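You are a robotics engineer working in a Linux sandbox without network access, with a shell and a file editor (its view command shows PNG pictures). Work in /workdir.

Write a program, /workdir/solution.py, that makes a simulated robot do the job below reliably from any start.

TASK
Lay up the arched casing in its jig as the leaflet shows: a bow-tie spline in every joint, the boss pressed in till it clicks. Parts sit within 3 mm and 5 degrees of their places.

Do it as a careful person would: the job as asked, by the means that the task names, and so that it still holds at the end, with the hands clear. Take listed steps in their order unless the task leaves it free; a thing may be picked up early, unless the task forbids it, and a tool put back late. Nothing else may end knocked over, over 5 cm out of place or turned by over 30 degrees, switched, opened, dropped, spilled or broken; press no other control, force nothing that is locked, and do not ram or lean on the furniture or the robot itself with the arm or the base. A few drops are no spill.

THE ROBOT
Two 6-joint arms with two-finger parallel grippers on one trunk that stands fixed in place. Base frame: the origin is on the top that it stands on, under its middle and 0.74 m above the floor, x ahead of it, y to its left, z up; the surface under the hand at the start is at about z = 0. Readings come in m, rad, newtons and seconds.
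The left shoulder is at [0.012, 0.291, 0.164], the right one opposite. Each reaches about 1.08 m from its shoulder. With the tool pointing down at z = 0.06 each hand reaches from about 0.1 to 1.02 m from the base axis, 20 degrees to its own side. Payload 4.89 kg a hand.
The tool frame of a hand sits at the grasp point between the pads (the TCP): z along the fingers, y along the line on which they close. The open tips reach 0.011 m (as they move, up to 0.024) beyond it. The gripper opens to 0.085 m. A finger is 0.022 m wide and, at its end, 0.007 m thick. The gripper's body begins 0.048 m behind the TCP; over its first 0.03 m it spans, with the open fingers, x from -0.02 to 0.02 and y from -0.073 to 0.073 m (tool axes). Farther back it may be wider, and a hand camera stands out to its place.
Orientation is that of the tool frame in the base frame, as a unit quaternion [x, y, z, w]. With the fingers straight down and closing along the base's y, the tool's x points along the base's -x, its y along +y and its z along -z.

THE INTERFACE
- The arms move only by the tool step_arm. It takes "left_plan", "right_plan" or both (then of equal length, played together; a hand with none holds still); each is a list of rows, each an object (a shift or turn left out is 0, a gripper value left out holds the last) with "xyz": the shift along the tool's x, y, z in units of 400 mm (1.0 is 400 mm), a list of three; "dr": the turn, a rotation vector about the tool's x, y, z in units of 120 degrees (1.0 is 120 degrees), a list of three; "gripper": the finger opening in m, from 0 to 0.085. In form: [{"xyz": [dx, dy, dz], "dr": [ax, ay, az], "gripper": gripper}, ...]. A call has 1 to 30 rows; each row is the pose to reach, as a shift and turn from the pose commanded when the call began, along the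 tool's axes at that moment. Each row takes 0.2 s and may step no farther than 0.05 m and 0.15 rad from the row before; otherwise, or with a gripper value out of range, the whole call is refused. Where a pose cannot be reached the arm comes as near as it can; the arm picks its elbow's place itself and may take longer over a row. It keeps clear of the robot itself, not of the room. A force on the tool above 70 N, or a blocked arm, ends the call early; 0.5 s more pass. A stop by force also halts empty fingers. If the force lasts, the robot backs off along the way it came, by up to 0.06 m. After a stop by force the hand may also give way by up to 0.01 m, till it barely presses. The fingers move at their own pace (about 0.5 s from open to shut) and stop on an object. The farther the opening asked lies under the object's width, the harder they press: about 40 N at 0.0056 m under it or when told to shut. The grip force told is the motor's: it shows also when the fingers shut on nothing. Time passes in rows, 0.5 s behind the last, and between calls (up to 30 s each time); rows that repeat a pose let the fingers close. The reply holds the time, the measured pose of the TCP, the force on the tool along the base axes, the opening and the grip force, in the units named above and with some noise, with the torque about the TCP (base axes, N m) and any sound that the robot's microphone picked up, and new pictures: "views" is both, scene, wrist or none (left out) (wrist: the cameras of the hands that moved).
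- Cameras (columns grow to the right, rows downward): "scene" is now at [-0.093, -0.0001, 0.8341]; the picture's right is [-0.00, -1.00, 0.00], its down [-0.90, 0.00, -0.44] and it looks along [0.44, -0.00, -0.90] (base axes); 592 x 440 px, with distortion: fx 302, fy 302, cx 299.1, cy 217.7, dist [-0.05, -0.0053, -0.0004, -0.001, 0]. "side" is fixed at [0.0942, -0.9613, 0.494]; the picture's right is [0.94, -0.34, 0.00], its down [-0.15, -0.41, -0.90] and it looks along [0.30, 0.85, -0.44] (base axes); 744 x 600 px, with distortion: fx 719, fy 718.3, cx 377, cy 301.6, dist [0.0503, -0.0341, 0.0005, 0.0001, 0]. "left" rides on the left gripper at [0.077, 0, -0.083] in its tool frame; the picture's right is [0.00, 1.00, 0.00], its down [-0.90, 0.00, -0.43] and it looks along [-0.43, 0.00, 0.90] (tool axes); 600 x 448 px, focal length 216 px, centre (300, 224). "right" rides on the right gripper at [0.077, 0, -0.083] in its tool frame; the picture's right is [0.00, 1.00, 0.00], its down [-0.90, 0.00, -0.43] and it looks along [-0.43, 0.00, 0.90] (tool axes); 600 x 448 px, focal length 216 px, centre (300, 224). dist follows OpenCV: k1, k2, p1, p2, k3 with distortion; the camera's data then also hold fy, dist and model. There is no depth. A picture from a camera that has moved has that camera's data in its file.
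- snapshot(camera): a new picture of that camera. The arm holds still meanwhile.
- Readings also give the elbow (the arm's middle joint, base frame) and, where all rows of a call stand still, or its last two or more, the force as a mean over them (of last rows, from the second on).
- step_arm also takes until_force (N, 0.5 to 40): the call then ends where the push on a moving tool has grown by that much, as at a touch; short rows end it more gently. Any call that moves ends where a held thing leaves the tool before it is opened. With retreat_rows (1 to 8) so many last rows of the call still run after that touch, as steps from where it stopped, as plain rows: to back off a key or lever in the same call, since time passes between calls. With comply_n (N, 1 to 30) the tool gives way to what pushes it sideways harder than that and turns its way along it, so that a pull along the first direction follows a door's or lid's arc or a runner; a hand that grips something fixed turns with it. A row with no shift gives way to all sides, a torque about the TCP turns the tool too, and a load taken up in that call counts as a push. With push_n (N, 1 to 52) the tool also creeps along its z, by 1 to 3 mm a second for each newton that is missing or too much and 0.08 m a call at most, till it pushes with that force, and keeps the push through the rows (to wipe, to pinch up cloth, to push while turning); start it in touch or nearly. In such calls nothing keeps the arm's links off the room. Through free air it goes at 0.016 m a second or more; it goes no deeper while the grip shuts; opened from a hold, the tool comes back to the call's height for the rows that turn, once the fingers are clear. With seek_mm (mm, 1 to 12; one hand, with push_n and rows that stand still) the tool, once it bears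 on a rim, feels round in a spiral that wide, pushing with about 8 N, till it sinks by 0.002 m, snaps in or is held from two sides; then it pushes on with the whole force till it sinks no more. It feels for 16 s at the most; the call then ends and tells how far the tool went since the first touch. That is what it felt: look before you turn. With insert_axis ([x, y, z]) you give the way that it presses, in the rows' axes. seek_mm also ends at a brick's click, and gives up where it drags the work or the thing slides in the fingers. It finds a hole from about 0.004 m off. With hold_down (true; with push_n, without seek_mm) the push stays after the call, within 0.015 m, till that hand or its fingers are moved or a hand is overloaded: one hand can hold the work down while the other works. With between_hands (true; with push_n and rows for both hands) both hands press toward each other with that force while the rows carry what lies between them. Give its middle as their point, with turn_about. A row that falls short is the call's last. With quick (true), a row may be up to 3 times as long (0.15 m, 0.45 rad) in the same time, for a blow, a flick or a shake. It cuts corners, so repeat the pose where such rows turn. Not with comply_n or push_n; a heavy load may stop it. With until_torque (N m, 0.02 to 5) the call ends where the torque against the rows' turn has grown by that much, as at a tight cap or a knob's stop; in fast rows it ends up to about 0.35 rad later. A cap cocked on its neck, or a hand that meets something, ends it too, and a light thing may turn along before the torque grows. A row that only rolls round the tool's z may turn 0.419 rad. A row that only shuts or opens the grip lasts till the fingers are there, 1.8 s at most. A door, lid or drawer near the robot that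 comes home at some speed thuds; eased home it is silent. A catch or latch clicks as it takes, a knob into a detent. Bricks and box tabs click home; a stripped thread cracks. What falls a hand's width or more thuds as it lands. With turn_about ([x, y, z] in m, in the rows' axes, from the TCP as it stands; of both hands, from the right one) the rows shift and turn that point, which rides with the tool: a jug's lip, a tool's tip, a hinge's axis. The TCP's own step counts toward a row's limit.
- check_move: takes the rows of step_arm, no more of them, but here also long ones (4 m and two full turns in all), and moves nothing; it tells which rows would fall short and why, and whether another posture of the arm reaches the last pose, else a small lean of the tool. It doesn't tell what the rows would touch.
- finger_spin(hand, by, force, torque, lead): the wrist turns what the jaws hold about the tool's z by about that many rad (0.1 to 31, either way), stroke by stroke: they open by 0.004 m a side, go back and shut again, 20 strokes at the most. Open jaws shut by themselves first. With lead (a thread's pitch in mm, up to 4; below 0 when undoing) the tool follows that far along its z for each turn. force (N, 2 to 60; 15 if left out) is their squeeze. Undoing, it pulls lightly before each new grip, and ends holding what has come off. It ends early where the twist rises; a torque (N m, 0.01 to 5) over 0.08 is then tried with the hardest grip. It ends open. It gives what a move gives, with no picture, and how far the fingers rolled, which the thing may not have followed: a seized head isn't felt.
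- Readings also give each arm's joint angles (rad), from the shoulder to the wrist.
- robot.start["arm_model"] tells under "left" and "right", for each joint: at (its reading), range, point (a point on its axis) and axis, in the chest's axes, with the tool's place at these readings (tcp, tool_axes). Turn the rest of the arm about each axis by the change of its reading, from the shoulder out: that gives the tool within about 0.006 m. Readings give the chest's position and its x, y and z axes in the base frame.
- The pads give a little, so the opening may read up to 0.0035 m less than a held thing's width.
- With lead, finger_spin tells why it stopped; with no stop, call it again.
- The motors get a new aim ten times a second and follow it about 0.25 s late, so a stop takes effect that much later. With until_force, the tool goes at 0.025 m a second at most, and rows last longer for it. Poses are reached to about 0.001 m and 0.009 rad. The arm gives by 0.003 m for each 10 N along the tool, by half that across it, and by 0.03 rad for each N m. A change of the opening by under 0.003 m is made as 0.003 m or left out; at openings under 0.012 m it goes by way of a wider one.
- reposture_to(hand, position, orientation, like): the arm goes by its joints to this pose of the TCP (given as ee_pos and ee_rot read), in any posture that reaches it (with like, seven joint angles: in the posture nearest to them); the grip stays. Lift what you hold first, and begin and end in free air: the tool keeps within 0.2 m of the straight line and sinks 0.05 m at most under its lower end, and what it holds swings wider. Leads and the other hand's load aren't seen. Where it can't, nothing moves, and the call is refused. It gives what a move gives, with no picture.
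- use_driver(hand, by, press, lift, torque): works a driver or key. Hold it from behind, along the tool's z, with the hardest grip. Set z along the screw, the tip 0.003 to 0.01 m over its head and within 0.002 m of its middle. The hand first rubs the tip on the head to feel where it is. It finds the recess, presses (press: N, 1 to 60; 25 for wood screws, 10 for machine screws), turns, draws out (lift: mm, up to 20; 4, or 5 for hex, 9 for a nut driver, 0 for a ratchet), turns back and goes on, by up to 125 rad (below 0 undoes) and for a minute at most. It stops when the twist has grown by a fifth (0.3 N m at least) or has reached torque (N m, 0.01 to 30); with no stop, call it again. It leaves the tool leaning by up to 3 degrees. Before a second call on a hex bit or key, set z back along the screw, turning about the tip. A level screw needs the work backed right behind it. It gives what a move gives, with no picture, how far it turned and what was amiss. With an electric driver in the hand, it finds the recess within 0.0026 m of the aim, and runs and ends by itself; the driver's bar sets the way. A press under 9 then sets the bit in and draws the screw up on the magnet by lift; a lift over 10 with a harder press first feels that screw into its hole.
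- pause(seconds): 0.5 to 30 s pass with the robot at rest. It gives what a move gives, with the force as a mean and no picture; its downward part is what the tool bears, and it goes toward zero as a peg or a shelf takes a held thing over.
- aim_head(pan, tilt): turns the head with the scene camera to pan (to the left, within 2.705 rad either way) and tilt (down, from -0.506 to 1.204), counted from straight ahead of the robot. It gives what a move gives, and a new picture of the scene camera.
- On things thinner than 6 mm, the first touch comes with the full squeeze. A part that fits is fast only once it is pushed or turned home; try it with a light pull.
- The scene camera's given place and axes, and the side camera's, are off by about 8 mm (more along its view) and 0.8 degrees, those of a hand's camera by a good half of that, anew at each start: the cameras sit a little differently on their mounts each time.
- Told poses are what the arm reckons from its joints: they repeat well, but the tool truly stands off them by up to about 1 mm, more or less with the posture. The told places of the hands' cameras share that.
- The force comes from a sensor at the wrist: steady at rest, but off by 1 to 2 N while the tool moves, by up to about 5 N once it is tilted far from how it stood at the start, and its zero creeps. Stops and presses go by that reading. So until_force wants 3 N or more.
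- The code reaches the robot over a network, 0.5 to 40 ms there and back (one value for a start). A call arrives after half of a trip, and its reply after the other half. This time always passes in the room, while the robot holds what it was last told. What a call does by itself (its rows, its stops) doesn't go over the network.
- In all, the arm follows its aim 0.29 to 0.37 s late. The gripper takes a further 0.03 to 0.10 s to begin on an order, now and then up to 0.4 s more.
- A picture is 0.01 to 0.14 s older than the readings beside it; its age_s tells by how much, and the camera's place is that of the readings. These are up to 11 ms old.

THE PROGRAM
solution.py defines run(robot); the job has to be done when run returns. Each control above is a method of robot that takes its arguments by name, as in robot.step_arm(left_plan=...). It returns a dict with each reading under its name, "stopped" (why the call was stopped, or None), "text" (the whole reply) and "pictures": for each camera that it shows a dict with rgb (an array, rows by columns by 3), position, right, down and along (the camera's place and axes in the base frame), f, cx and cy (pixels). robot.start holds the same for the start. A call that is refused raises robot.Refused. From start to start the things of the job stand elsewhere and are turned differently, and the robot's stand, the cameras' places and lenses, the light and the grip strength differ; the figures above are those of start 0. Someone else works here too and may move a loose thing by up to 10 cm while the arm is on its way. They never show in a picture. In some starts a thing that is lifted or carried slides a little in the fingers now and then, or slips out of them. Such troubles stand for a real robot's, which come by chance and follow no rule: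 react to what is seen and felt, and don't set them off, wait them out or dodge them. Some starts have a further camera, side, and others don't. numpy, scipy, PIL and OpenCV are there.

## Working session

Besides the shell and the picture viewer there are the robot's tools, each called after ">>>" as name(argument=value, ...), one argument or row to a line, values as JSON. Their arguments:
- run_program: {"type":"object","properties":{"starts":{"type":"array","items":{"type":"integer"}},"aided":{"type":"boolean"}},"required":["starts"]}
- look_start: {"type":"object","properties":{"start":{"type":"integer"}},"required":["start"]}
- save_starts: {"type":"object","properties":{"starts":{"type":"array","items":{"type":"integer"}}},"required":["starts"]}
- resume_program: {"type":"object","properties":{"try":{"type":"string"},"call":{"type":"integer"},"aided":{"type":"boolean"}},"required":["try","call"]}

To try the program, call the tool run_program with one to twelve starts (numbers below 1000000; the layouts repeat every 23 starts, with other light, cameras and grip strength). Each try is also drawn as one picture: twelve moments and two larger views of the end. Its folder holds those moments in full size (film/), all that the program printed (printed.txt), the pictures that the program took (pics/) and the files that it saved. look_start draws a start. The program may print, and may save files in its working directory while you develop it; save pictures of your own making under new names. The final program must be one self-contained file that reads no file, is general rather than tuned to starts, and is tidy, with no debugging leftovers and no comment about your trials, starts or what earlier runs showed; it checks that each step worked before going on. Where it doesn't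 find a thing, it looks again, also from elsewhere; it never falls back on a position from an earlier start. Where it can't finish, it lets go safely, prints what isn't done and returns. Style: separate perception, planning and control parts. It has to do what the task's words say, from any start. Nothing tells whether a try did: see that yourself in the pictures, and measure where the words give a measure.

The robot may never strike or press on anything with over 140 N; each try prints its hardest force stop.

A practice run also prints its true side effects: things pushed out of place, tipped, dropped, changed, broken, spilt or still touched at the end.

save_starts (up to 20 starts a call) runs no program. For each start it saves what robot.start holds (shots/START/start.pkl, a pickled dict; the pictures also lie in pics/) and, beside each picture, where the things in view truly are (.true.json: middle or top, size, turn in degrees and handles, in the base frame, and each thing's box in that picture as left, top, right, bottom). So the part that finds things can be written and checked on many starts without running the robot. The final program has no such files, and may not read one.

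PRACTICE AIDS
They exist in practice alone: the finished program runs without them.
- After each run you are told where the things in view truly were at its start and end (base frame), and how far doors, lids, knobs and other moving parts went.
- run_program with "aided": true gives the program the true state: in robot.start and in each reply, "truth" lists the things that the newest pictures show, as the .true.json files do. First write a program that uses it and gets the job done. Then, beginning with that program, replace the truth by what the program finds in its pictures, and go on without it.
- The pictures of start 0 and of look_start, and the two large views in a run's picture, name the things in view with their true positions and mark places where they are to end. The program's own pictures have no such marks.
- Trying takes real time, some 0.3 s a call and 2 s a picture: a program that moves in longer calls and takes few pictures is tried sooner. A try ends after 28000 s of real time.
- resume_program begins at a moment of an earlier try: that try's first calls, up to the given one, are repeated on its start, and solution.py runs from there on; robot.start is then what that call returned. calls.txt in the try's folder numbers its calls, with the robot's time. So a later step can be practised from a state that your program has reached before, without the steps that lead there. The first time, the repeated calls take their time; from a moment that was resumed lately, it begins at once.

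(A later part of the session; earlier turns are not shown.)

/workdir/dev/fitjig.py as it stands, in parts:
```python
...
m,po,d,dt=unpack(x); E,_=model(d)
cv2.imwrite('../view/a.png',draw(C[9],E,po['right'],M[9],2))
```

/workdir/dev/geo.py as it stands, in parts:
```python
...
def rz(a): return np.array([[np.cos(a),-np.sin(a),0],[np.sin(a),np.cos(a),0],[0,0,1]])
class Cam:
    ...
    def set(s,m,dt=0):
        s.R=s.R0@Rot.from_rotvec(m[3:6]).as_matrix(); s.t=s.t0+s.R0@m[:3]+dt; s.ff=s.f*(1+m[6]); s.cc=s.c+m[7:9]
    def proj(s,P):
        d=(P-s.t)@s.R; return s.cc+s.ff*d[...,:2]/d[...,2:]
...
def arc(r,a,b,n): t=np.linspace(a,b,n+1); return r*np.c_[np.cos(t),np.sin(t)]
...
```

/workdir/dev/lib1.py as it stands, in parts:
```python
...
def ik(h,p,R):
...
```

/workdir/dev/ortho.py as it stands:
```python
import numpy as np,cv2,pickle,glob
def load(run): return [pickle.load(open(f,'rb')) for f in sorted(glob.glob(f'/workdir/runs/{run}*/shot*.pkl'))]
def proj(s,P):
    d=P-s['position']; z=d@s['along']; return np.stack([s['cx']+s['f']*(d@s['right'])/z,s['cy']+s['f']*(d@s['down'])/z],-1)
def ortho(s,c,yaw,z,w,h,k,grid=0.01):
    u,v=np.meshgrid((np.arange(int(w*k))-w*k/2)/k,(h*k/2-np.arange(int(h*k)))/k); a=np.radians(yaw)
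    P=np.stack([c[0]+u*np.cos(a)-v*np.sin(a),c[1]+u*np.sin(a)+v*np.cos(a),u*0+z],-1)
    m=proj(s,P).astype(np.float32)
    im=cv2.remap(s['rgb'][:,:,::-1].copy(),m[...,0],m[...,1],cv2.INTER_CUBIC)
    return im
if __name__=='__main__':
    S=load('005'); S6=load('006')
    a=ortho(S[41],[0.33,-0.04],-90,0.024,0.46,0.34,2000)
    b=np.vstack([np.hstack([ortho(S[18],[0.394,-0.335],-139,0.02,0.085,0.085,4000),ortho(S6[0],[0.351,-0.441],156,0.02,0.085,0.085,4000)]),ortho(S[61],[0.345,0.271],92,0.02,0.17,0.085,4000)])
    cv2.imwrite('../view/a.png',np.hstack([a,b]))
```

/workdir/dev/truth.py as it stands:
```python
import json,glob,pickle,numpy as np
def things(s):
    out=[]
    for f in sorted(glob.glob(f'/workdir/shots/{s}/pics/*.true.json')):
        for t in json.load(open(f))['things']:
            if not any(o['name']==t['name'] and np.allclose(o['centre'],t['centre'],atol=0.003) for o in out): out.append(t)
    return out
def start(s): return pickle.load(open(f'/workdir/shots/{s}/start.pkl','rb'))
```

>>> run_program(
  starts=[0],
)

```text
start 0: the program ran to its end; ended at 207 s after 207 calls; force stops 0; side effects: none; picture: runs/007_start0/film.png
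truly, at the start (base frame, m): tapered keystone middle [0.394, -0.335, 0.015], turned -139.0 degrees; reeded impost block middle [0.351, -0.441, 0.011], turned 156.0 degrees; reeded impost block middle [0.162, -0.324, 0.011], turned 111.0 degrees; curved casing segment middle [0.345, 0.271, 0.011], turned 92.0 degrees; curved casing segment middle [0.471, 0.465, 0.011], turned -11.0 degrees; curved casing segment middle [0.471, 0.294, 0.011], turned 173.0 degrees; curved casing segment middle [0.192, 0.336, 0.011], turned -93.0 degrees; bow-tie spline middle [0.143, -0.251, 0.012], turned 169.0 degrees; bow-tie spline middle [0.272, -0.307, 0.012], turned -74.0 degrees; bow-tie spline middle [0.476, -0.314, 0.012], turned -161.0 degrees; bow-tie spline middle [0.212, -0.44, 0.012], turned -169.0 degrees; bow-tie spline middle [0.45, -0.45, 0.012], turned 144.0 degrees; bow-tie spline middle [0.522, -0.493, 0.012], turned 175.0 degrees; round walnut boss middle [0.404, -0.53, 0.01], turned 137.0 degrees; leaflet middle [0.632, -0.045, 0.133], turned -89.0 degrees
truly, at the end (base frame, m): tapered keystone middle [0.394, -0.335, 0.015], turned -139.0 degrees; reeded impost block middle [0.351, -0.441, 0.011], turned 156.0 degrees; reeded impost block middle [0.162, -0.324, 0.011], turned 111.0 degrees; curved casing segment middle [0.345, 0.271, 0.011], turned 92.0 degrees; curved casing segment middle [0.471, 0.465, 0.011], turned -11.0 degrees; curved casing segment middle [0.471, 0.294, 0.011], turned 173.0 degrees; curved casing segment middle [0.192, 0.336, 0.011], turned -93.0 degrees; bow-tie spline middle [0.143, -0.251, 0.012], turned 169.0 degrees; bow-tie spline middle [0.272, -0.307, 0.012], turned -74.0 degrees; bow-tie spline middle [0.492, -0.386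, 0.012], turned -162.0 degrees; bow-tie spline middle [0.212, -0.44, 0.012], turned -169.0 degrees; bow-tie spline middle [0.45, -0.45, 0.012], turned 144.0 degrees; bow-tie spline middle [0.522, -0.493, 0.012], turned 175.0 degrees; round walnut boss middle [0.404, -0.53, 0.01], turned 137.0 degrees; leaflet middle [0.632, -0.045, 0.133], turned -89.0 degrees
l [0.6398 0.0595 0.3497] err [-0.2 -0.5 -0.3] [ 0.   -0.11  0.  ] F [-0.7, -0.8, -0.1] gap 0.0851 t 1.3
l [0.4491 0.5498 0.3491] err [-0.9 -0.2 -0.9] [-0.23 -0.23  0.  ] F [-0.4, -1.0, 0.0] gap 0.0851 t 4.3
r [ 0.4496 -0.4506  0.2998] err [-0.4 -0.6 -0.2] [ 0.   -0.11  0.11] F [0.7, 1.0, -0.5] gap 0.0851 t 5.3
r [ 0.3    -0.1001  0.2005] err [ 0.  -0.1  0.5] [-0.16 -0.01 -0.1 ] F [0.3, 0.1, 0.0] gap 0.0851 t 19.9
r [ 0.2198 -0.03    0.1001] err [-0.2  0.   0.1] [ 0.01  0.17 -0.11] F [-0.3, 1.7, -0.3] gap 0.0851 t 22.5
r [ 0.1503 -0.1198  0.1008] err [0.3 0.2 0.8] [ 0.41  0.09 -0.39] F [-0.5, 1.2, -1.4] gap 0.0851 t 24.1
r [ 0.4002 -0.2001  0.1502] err [ 0.2 -0.1  0.2] [ 0.    0.23 -0.34] F [0.4, 0.9, -0.9] gap 0.0851 t 28.3
r [ 0.3502 -0.0998  0.1001] err [0.2 0.2 0.1] [-0.23  0.   -0.23] F [0.1, 0.1, -0.6] gap 0.0851 t 54.4
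```

```bash
cd /workdir/dev; cat > stick.py <<'E'
from lib1 import *
import cv2,glob
L=pickle.load(open('../runs/007_start0/log.pkl','rb'))
qc=np.array([ik('right',p,R) for d,p,R,r in L]); qm=np.array([np.delete(r['right_joint angles'],2) for d,p,R,r in L]); e=np.array([np.array(r['right_ee_pos'])-p for d,p,R,r in L])*1000
W=1500; im=np.full((9*110,W,3),255,np.uint8); X=(np.arange(len(L))*W/len(L)).astype(int)
for j in range(9):
    y0=j*110+55; cv2.line(im,(0,y0),(W,y0),(200,200,200))
    v=(qm-qc)[:,j]*10000 if j<6 else e[:,j-6]*40
    cv2.polylines(im,[np.c_[X,y0-v].astype(np.int32)],False,(0,0,255))
    for x,y in zip(X,v): cv2.circle(im,(int(x),int(y0-y)),2,(0,0,255),-1)
    if j<6: cv2.polylines(im,[np.c_[X,y0-(qc[:,j]-qc[:,j].mean())*1000].astype(np.int32)],False,(255,0,0))
    cv2.putText(im,['q1','q2','q4','q5','q6','q7','x','y','z'][j]+(' +-5mrad' if j<6 else ' +-1.3mm'),(0,y0-35),0,.5,(0,0,0))
for k in (20,40,60,80,100,120,132,144): cv2.line(im,(X[k],0),(X[k],1000),(0,200,0))
cv2.imwrite('../view/a.png',im)
f=sorted(glob.glob('../runs/007_start0/pics/*scene.png'))[1:5]+sorted(glob.glob('../runs/007_start0/pics/*right.png'))[2:4]
ims=[cv2.resize(cv2.imread(x),(500,372)) for x in f]
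cv2.imwrite('../view/b.png',np.vstack([np.hstack(ims[:3]),np.hstack([ims[3],ims[4][::-1,::-1],ims[5][::-1,::-1]])]))
E
python3 stick.py
```

```text
(no output)
```

View /workdir/view/a.png

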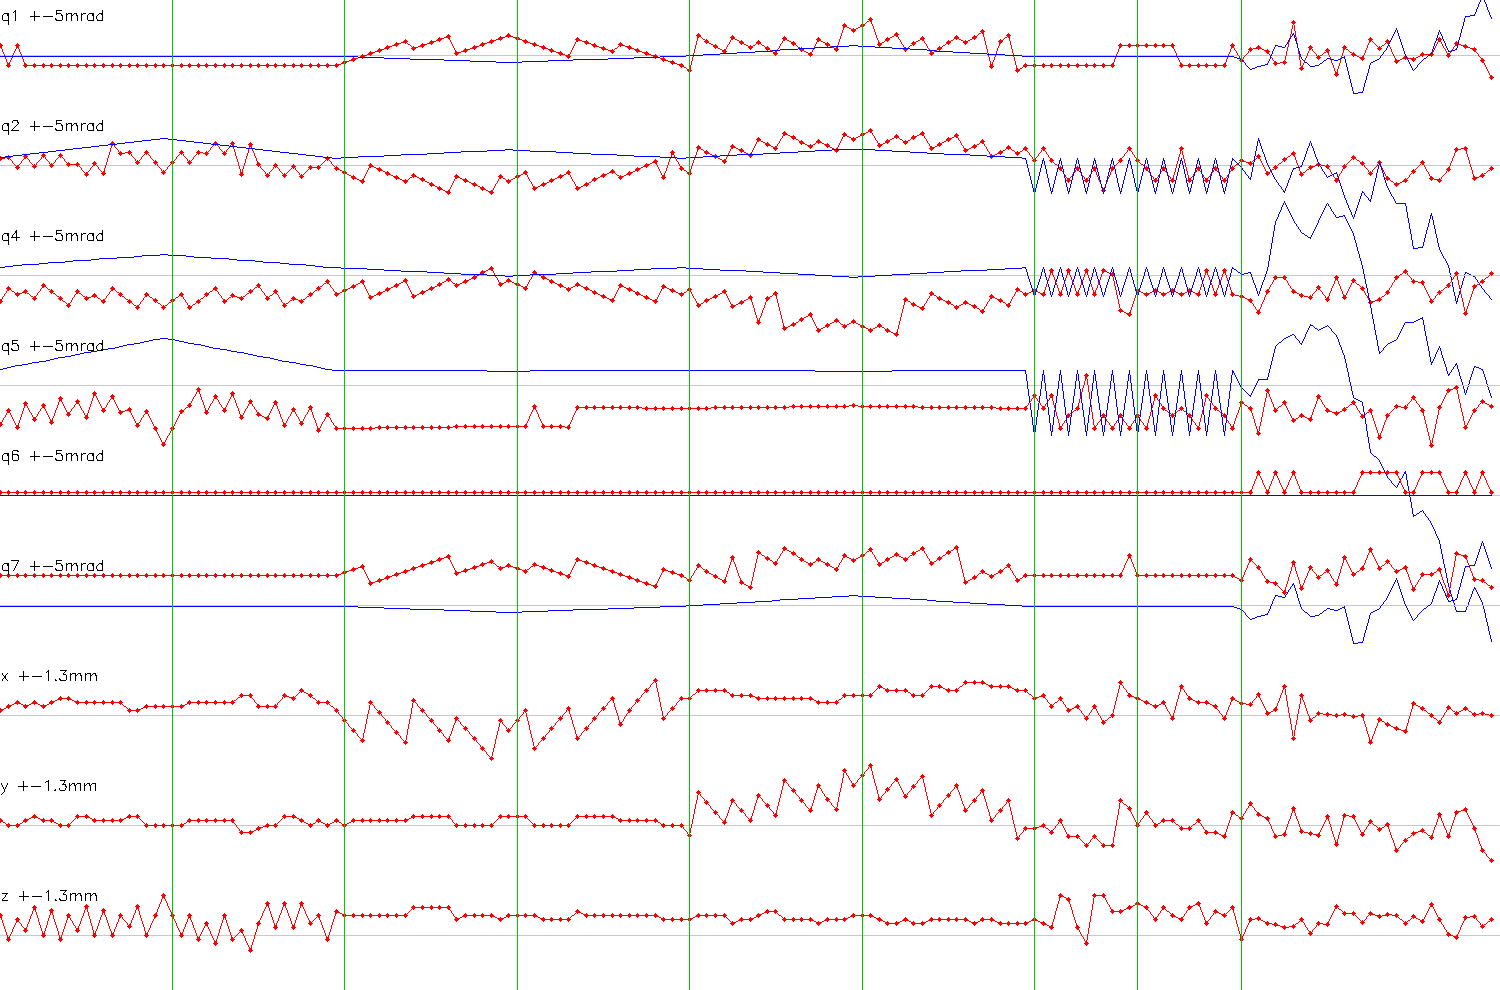

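View /workdir/view/b.png

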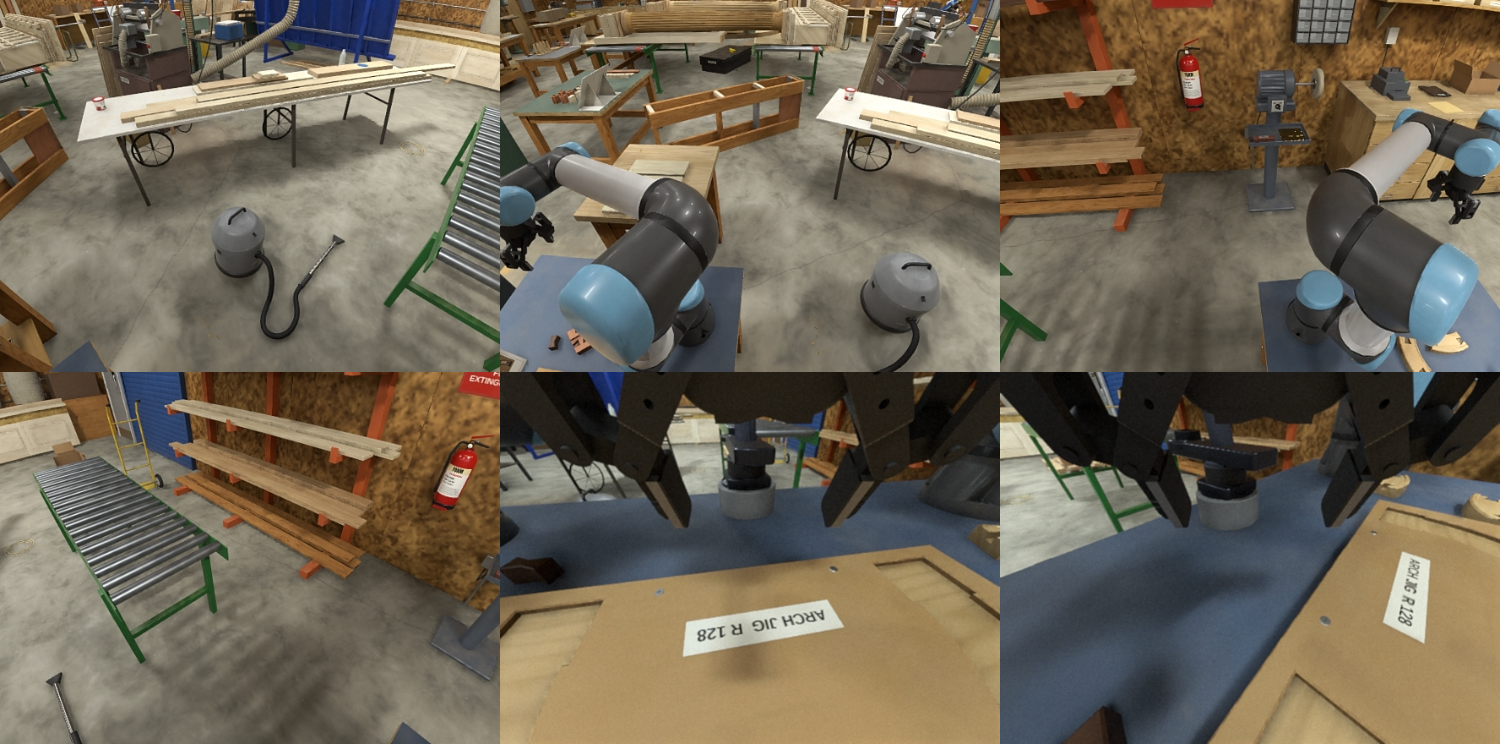

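```bash
cd /workdir/dev; cat > ov.py <<'E'
from geo import *
from truth import *
import itertools
mount=pickle.load(open('jigfit.pkl','rb'))[0]
def box(lo,hi): return np.array(list(itertools.product(*zip(lo,hi))),float)
def hull(im,c,P,col=(0,255,0),k=1):
    cv2.polylines(im,[np.round((cv2.convexHull(c.proj(P).astype(np.float32))+.5)*k*16).astype(np.int32)],True,col,1,cv2.LINE_AA,4)
def cyl(x,y,r,z0,z1): a=arc(r,0,6.28,16)+[x,y]; return np.vstack([np.c_[a,np.full(17,z)] for z in(z0,z1)])
S6=load('006'); S7=load('007'); ims=[]
for s in [s for s in S6 if s['tag']=='fingers'][0:5:3]:
    c=Cam(s); c.set(mount['right']); r=s['reading']; g=r['right_finger_gap']; R=Rot.from_quat(r['right_ee_rot']).as_matrix(); p=np.array(r['right_ee_pos'])
    tip=np.interp(g,[0,.02,.036,.05,.06,.075,.085],[.024,.0242,.0229,.0211,.019,.0148,.0108]); im=np.clip(c.rgb[:,:,::-1]*2.,0,255).astype(np.uint8)
    for sg in(1,-1):
        for lo,hi in (((-.011,g/2,tip-.038),(.011,g/2+.0075,tip)),((-.0135,g/2+.002,tip-.055),(.0135,g/2+.018,tip-.028)),((-.0195,.0,-.075),(.0195,g/2+.032,tip-.044))):
            hull(im,c,(box(lo,hi)*[1,sg,1])@R.T+p)
    ims.append(im[::-1,::-1])
for s in [s for s in S7 if s['tag']=='mast'][1:]:
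    c=Cam(s); c.set(mount['right']); im=cv2.resize(np.clip(c.rgb[:,:,::-1]*1.5,0,255).astype(np.uint8),None,fx=3,fy=3)
    hull(im,c,cyl(0,0,.045,0,.035),k=3); hull(im,c,box((-.07,-.025,.06),(.055,.025,.085)),k=3)
    q=c.proj(np.array([0,0,.05]))*3; ims.append(cv2.getRectSubPix(im,(600,448),tuple(q))[::-1,::-1])
s=start(0)['pictures']['side']; s.update(cam='side',tag=''); c=Cam(s); im=c.rgb[:,:,::-1].copy()
t=[t for t in things(0) if t['name']=='leaflet'][0]; R=rz(np.radians(t['yaw']))
hull(im,c,np.array([[a,y,z] for a in(-.21,.21) for y,z in((-.0965,0),(.0965,.265))])@R.T+t['centre']*np.array([1,1,0])); ims.append(im[20:468,144:744])
z=[]
for s in [s for s in S7 if s['tag']=='spl'][:6]:
    c=Cam(s); c.set(mount['right']); P=np.array([.492,-.386,.012]); q=c.proj(P); k=200/(.06*c.f/((P-c.t)@c.R[:,2]))
    z.append(cv2.warpAffine(np.clip(c.rgb[:,:,::-1]*1.7,0,255).astype(np.uint8),np.array([[-k,0,100+k*q[0]],[0,-k,112+k*q[1]]]),(200,224),flags=cv2.INTER_CUBIC))
z+=[z[0]*0]*(6-len(z)); ims.append(np.vstack([np.hstack(z[:3]),np.hstack(z[3:])]))
cv2.imwrite('../view/a.png',np.vstack([np.hstack(ims[:3]),np.hstack(ims[3:])]))
E
python3 ov.py
```

```text
(no output)
```

View /workdir/view/a.png

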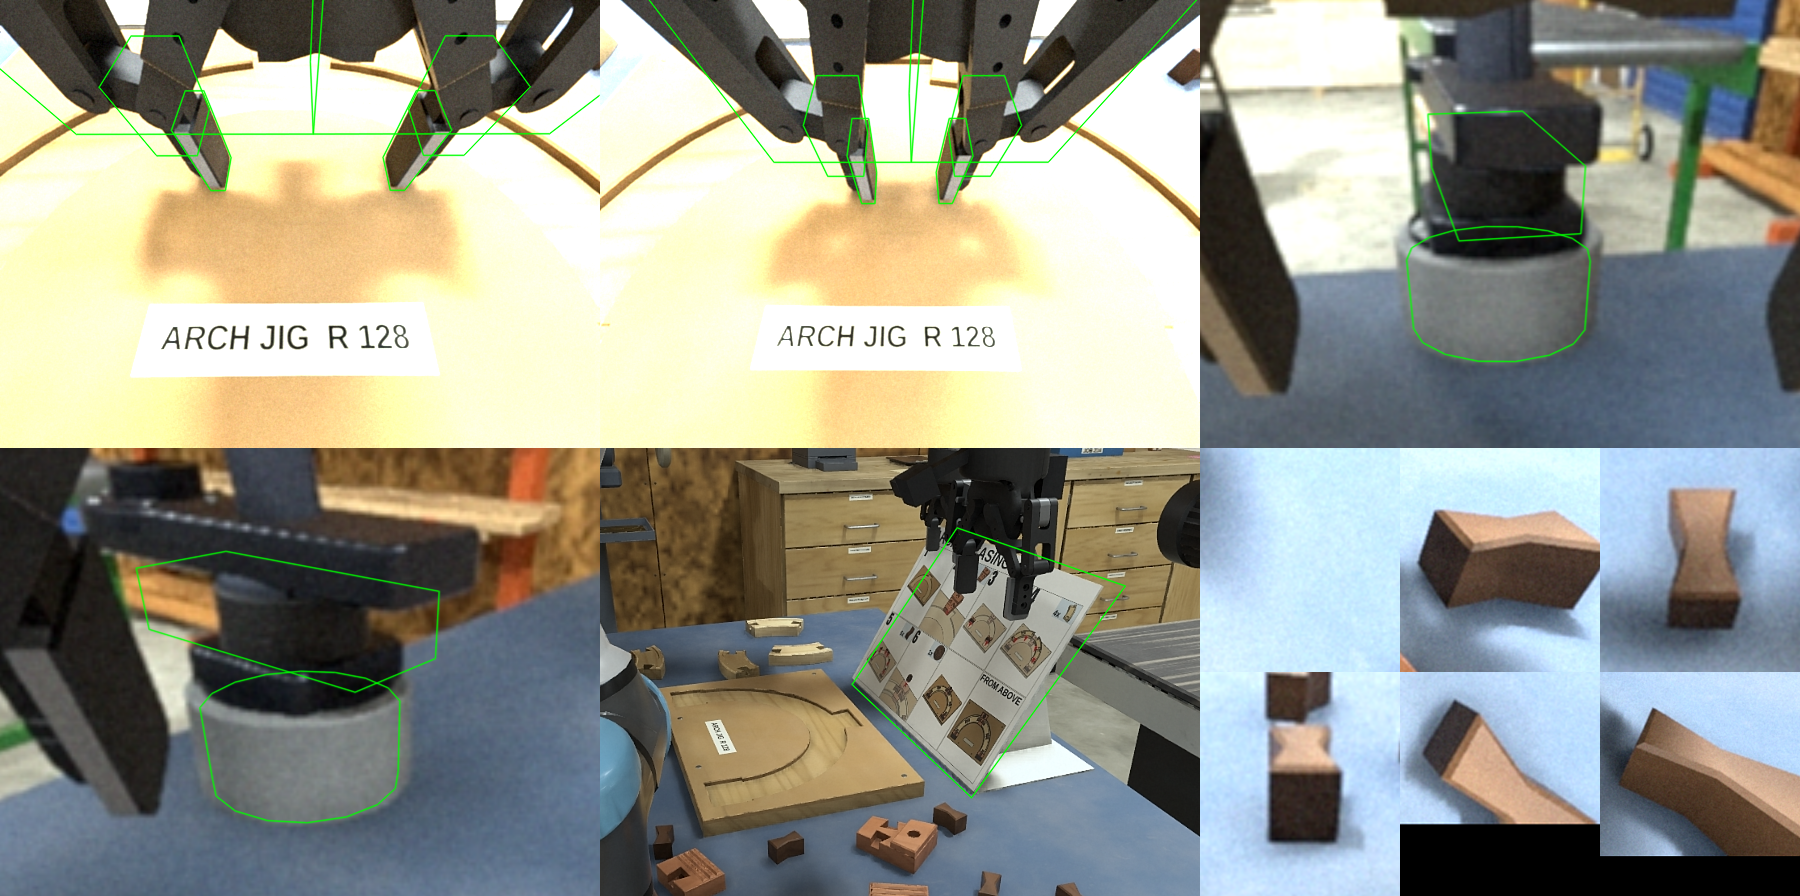

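```bash
cd /workdir; ls; ls dev runs; cat dev/lib1.py; cat dev/geo.py
```

```text
dev
pics
runs
shots
solution.py
start0
view
dev:
avg.py
epi.py
fitjig.py
fitparts.py
geo.py
jigfit.pkl
layouts.py
lib0.py
lib1.py
near.py
ortho.py
ov.py
probe.py
probefit.py
stick.py
truth.py

runs:
002_start1
004_start0
005_start0
006_start0
007_start0
import numpy as np, pickle
from scipy.spatial.transform import Rotation as Rot
MIRROR=np.diag([1.,-1,1])
def down(yaw,tilt=0,roll=0):
    return Rot.from_euler('ZYX',[yaw,tilt,roll],degrees=True).as_matrix()@np.diag([-1.,1,-1])
BASE=np.array([0.06,-0.42,0.164]); L1,L2,OFF,D5,D6=0.425,0.392,0.134,0.1,0.242
def fk(h,q):
    q1,q2,q4,q5,q6,q7=q
    er=np.array([np.cos(q1),np.sin(q1),0]); el=np.array([-er[1],er[0],0]); ez=np.array([0,0,1.])
    phi=q2+q4-q5
    w=np.cos(phi)*er-np.sin(phi)*ez; n=np.sin(phi)*er+np.cos(phi)*ez
    c=BASE+OFF*el+L1*(np.sin(q2)*er+np.cos(q2)*ez)+L2*(np.sin(q2+q4)*er+np.cos(q2+q4)*ez)+D5*w
    z=-np.sin(q6)*n+np.cos(q6)*el
    y0=np.cross(z,-w); x=-w*np.cos(q7)+y0*np.sin(q7)
    R=np.stack([x,np.cross(z,x),z],1); p=c+D6*z
    return (p,R) if h=='right' else (MIRROR@p,MIRROR@R@MIRROR)
def ik(h,p,R):
    if h=='left': p,R=MIRROR@p,MIRROR@R@MIRROR
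    z=R[:,2]; c=p-D6*z-BASE; r=np.hypot(*c[:2])
    if r<OFF: return None
    q1=np.arctan2(c[1],c[0])-np.arcsin(OFF/r)
    er=np.array([np.cos(q1),np.sin(q1),0]); el=np.array([-er[1],er[0],0]); ez=np.array([0,0,1.])
    q6=np.arccos(z@el); phi=np.arctan2(-z@er,-z[2]); w=np.cos(phi)*er-np.sin(phi)*ez
    u=c-D5*w; a,b=u@er,u[2]; k=(a*a+b*b-L1*L1-L2*L2)/(2*L1*L2)
    if abs(k)>1: return None
    q4=np.arccos(k); q2=np.arctan2(a,b)-np.arctan2(L2*np.sin(q4),L1+L2*np.cos(q4))
    q7=np.arctan2(R[:,0]@np.cross(z,-w),R[:,0]@-w)
    return np.array([q1,q2,q4,q2+q4-phi,q6,q7])
class Bot:
    def __init__(s,robot):
        s.r=robot; s.last=robot.start; s.n=0; s.cmd={h:s.pose(h) for h in ('left','right')}
    def pose(s,h):
        return np.array(s.last[h+'_ee_pos']),Rot.from_quat(s.last[h+'_ee_rot']).as_matrix()
    def rows(s,h,poses,grip=None):
        p0,R0=s.cmd[h]
        rows=[{'xyz':list(R0.T@(p-p0)/0.4),'dr':list(Rot.from_matrix(R0.T@R).as_rotvec()/np.radians(120))} for p,R in poses]
        if grip is not None:
            for r in rows: r['gripper']=grip
        return rows
    def move(s,h,p,R,grip=None,step=0.045,hold=0,quiet=False,**kw):
        p=np.array(p,float); p0,R0=s.cmd[h]
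        qa,qb=ik(h,p0,R0),ik(h,p,R)
        if qb is None or abs(qb[5])>3.0: print('skip',p); return None
        n=max(1,int(np.ceil(np.linalg.norm(p-p0)/step)),int(np.ceil(np.abs(qa-qb).max()/0.12)))
        while True:
            poses=[(p0+(p-p0)*t,fk(h,qa+(qb-qa)*t)[1]) for t in np.arange(1,n+1)/n]
            Rs=[R0]+[r for _,r in poses]
            if max(Rot.from_matrix(a.T@b).magnitude() for a,b in zip(Rs,Rs[1:]))<0.148: break
            n+=1
        poses+=[poses[-1]]*hold
        for i in range(0,len(poses),20):
            ch=poses[i:i+20]
            s.last=s.r.step_arm(**{h+'_plan':s.rows(h,ch,grip)},**kw)
            s.cmd[h]=ch[-1]
            if s.last['stopped'] or np.linalg.norm(s.pose(h)[0]-ch[-1][0])>0.004:
                s.cmd[h]=s.pose(h); print('SHORT',s.last['stopped'],[l for l in s.last['text'].split('\n') if not l.startswith(('left_','right_','chest','head','clock'))]); break
        p1,R1=s.pose(h)
        if not quiet: print(h[0],p1.round(4),'err',((p1-p)*1000).round(1),np.degrees(Rot.from_matrix(R1@R.T).as_rotvec()).round(2),'F',s.last[h+'_ft_force'],'gap',s.last[h+'_finger_gap'],'t',s.last['clock'])
        return s.last
    def snap(s,cam,tag=''):
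        r=s.r.snapshot(camera=cam)
        p=dict(r['pictures'][cam]); p['cam']=cam; p['tag']=tag; p['truth']=r.get('truth'); p['reading']={k:v for k,v in s.last.items() if k not in('pictures','truth','text')}
        pickle.dump(p,open(f'shot{s.n:03d}.pkl','wb')); s.n+=1
        return r
    def look(s,h,target,dist,yaw,tilt,tag,off=25):
        R=down(yaw,tilt); a=np.radians(off)
        ray=R@np.array([-np.sin(a),0,np.cos(a)])
        p=np.array(target)-ray*dist-R@np.array([0.077,0,-0.083])
        if s.move(h,p,R,hold=2,quiet=True): s.snap(h,tag)
"""offline shape measurement"""
import numpy as np,cv2,pickle,glob
from scipy.spatial.transform import Rotation as Rot
from scipy.optimize import least_squares
from ortho import load
np.set_printoptions(precision=3,suppress=True,linewidth=200)
def rz(a): return np.array([[np.cos(a),-np.sin(a),0],[np.sin(a),np.cos(a),0],[0,0,1]])
class Cam:
    def __init__(s,p):
        s.R0=np.stack([p['right'],p['down'],p['along']],1); s.R0=Rot.from_matrix(s.R0).as_matrix(); s.t0=np.array(p['position']); s.f=p['f']; s.c=np.array([p['cx'],p['cy']]); s.h=p['cam']; s.tag=p['tag']
        s.rgb=p['rgb']; s.img=np.sqrt(p['rgb'].astype(np.float32)+10)*10; s.set(np.zeros(9))
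        g=cv2.GaussianBlur(p['rgb'].max(2),(0,0),1.5); m=(g<48).astype(np.uint8); m[:250]=0
        s.mask=np.zeros((448,600),np.uint8); 
        for poly in ([(0,448),(0,325),(100,315),(150,285),(180,250),(235,250),(235,310),(200,375),(400,375),(365,310),(365,250),(420,250),(450,285),(500,315),(600,325),(600,448)],): cv2.fillPoly(s.mask,[np.array(poly)],1)
    def set(s,m,dt=0):
        s.R=s.R0@Rot.from_rotvec(m[3:6]).as_matrix(); s.t=s.t0+s.R0@m[:3]+dt; s.ff=s.f*(1+m[6]); s.cc=s.c+m[7:9]
    def proj(s,P):
        d=(P-s.t)@s.R; return s.cc+s.ff*d[...,:2]/d[...,2:]
def hmap(prisms,k=4000):
    allp=np.vstack([p for p,z in prisms]); lo=allp.min(0)-0.002; n=((allp.max(0)+0.002-lo)*k).astype(int)
    H=np.full((n[1],n[0]),-1,np.float32)
    for p,z in prisms: cv2.fillPoly(H,[np.round((p-lo)*k*16).astype(np.int32)],float(z),shift=4)
    return cv2.erode(H,np.ones((3,3))),lo,k
def visible(P,eye,hm):
    H,lo,k=hm; d=eye-P; d/=np.linalg.norm(d,axis=1)[:,None]
    Q=P[:,None]+d[:,None]*np.arange(0.0008,0.05,0.0008)[:,None]
    ij=np.round((Q[...,:2]-lo)*k).astype(int); i=np.clip(ij[...,0],0,H.shape[1]-1); j=np.clip(ij[...,1],0,H.shape[0]-1)
    return ~(Q[...,2]<H[j,i]-0.0002).any(1)
def rim(p,z,closed=True):
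    P=np.c_[p,np.full(len(p),z)]; Q=np.roll(P,-1,0); E=np.stack([P,Q],1); return E if closed else E[:-1]
def search(c,uv,tn,L,sig):
    nr=np.stack([-tn[:,1],tn[:,0]],1); ss=np.arange(-L,L+.01,0.5); tt=np.arange(-2,2.1,1.0)
    m=(uv[:,None,None]+nr[:,None,None]*ss[None,:,None,None]+tn[:,None,None]*tt[None,None,:,None]).astype(np.float32)
    n=len(uv); pr=cv2.remap(c.img,m[...,0].reshape(n,-1),m[...,1].reshape(n,-1),cv2.INTER_CUBIC,borderMode=cv2.BORDER_REPLICATE).reshape(n,len(ss),len(tt),3).mean(2)
    g=np.linalg.norm(pr[:,2:]-pr[:,:-2],axis=2); ss=ss[1:-1]
    pk=(g[:,1:-1]>=g[:,2:])&(g[:,1:-1]>g[:,:-2]); sc=np.where(pk,g[:,1:-1]*np.exp(-ss[1:-1]**2/2/sig**2),0)
    i=sc.argmax(1)+1; r=np.arange(n); a,b,cc=g[r,i-1],g[r,i],g[r,i+1]
    off=ss[i]+0.25*(a-cc)/np.minimum(a-2*b+cc,-1e-6)
    return uv+nr*off[:,None],nr,b*(sc.max(1)>0)
def match(c,E,pose,hm,L,sig,gap=2.5):
    R=rz(pose[2]); t=np.array([pose[0],pose[1],pose[3] if len(pose)>3 else 0]); W=E@R.T+t
    ok=((W-c.t)@c.R[:,2]>0.03).all(1)
    ln=np.linalg.norm(c.proj(W[:,1])-c.proj(W[:,0]),axis=1); n=np.where(ok,np.minimum(ln/4,150).astype(int),0)
    e=np.repeat(np.arange(len(E)),n); fr=np.concatenate([(np.arange(k)+1)/(k+1) for k in n])
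    P=E[e,0]+(E[e,1]-E[e,0])*fr[:,None]; v=visible(P,R.T@(c.t-t),hm); uv=c.proj(P@R.T+t)
    v&=(uv[:,0]>6)&(uv[:,0]<594)&(uv[:,1]>6)&(uv[:,1]<442); e,fr,uv=e[v],fr[v],uv[v]
    v=c.mask[uv[:,1].astype(int),uv[:,0].astype(int)]==0; e,fr,uv=e[v],fr[v],uv[v]
    if len(e)==0: return None
    tn=c.proj(W[e,1])-c.proj(W[e,0]); tn/=np.linalg.norm(tn,axis=1)[:,None]
    d=uv[:,None]-uv[None]; nr=np.stack([-tn[:,1],tn[:,0]],1); dn=np.abs((d*nr[:,None]).sum(2)); dt=np.abs((d*tn[:,None]).sum(2))
    v=~((dt<3)&(dn<gap)&(dn>0.6)).any(1); e,fr,uv,tn=e[v],fr[v],uv[v],tn[v]
    if len(e)==0: return None
    q,nr,g=search(c,uv,tn,L,sig); v=g>2.5
    return e[v],fr[v],q[v],nr[v]
def resid(c,E,pose,m):
    e,fr,q,nr=m; P=E[e,0]+(E[e,1]-E[e,0])*fr[:,None]
    return ((c.proj(P@rz(pose[2]).T+[pose[0],pose[1],pose[3] if len(pose)>3 else 0])-q)*nr).sum(1)
def arc(r,a,b,n): t=np.linspace(a,b,n+1); return r*np.c_[np.cos(t),np.sin(t)]
def mirror(p): return (p*[-1,1])[::-1]
def draw(c,E,pose,m,k=3):
    im=cv2.resize(c.rgb[:,:,::-1],None,fx=k,fy=k,interpolation=cv2.INTER_CUBIC)
    e,fr,q,nr=m; r=resid(c,E,pose,m)
    for a,n,x in zip(q,nr,r):
        p=(a+n*x+0.5)*k-0.5; cv2.circle(im,tuple(np.round(p*16).astype(int)),16,(0,255,0) if abs(x)<0.5 else (0,0,255),-1,cv2.LINE_AA,4)
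    return im
def offset(p,d):
    """offset a CCW polygon outward by d"""
    e=np.roll(p,-1,0)-p; e/=np.linalg.norm(e,axis=1)[:,None]; n=np.c_[e[:,1],-e[:,0]]; m=np.roll(n,1,0)
    area=np.sum(p[:,0]*np.roll(p[:,1],-1)-p[:,1]*np.roll(p[:,0],-1))
    return p+np.sign(area)*d*(n+m)/(1+(n*m).sum(1))[:,None]
def posts(p,z0,z1): return np.stack([np.c_[p,np.full(len(p),z0)],np.c_[p,np.full(len(p),z1)]],1)
```

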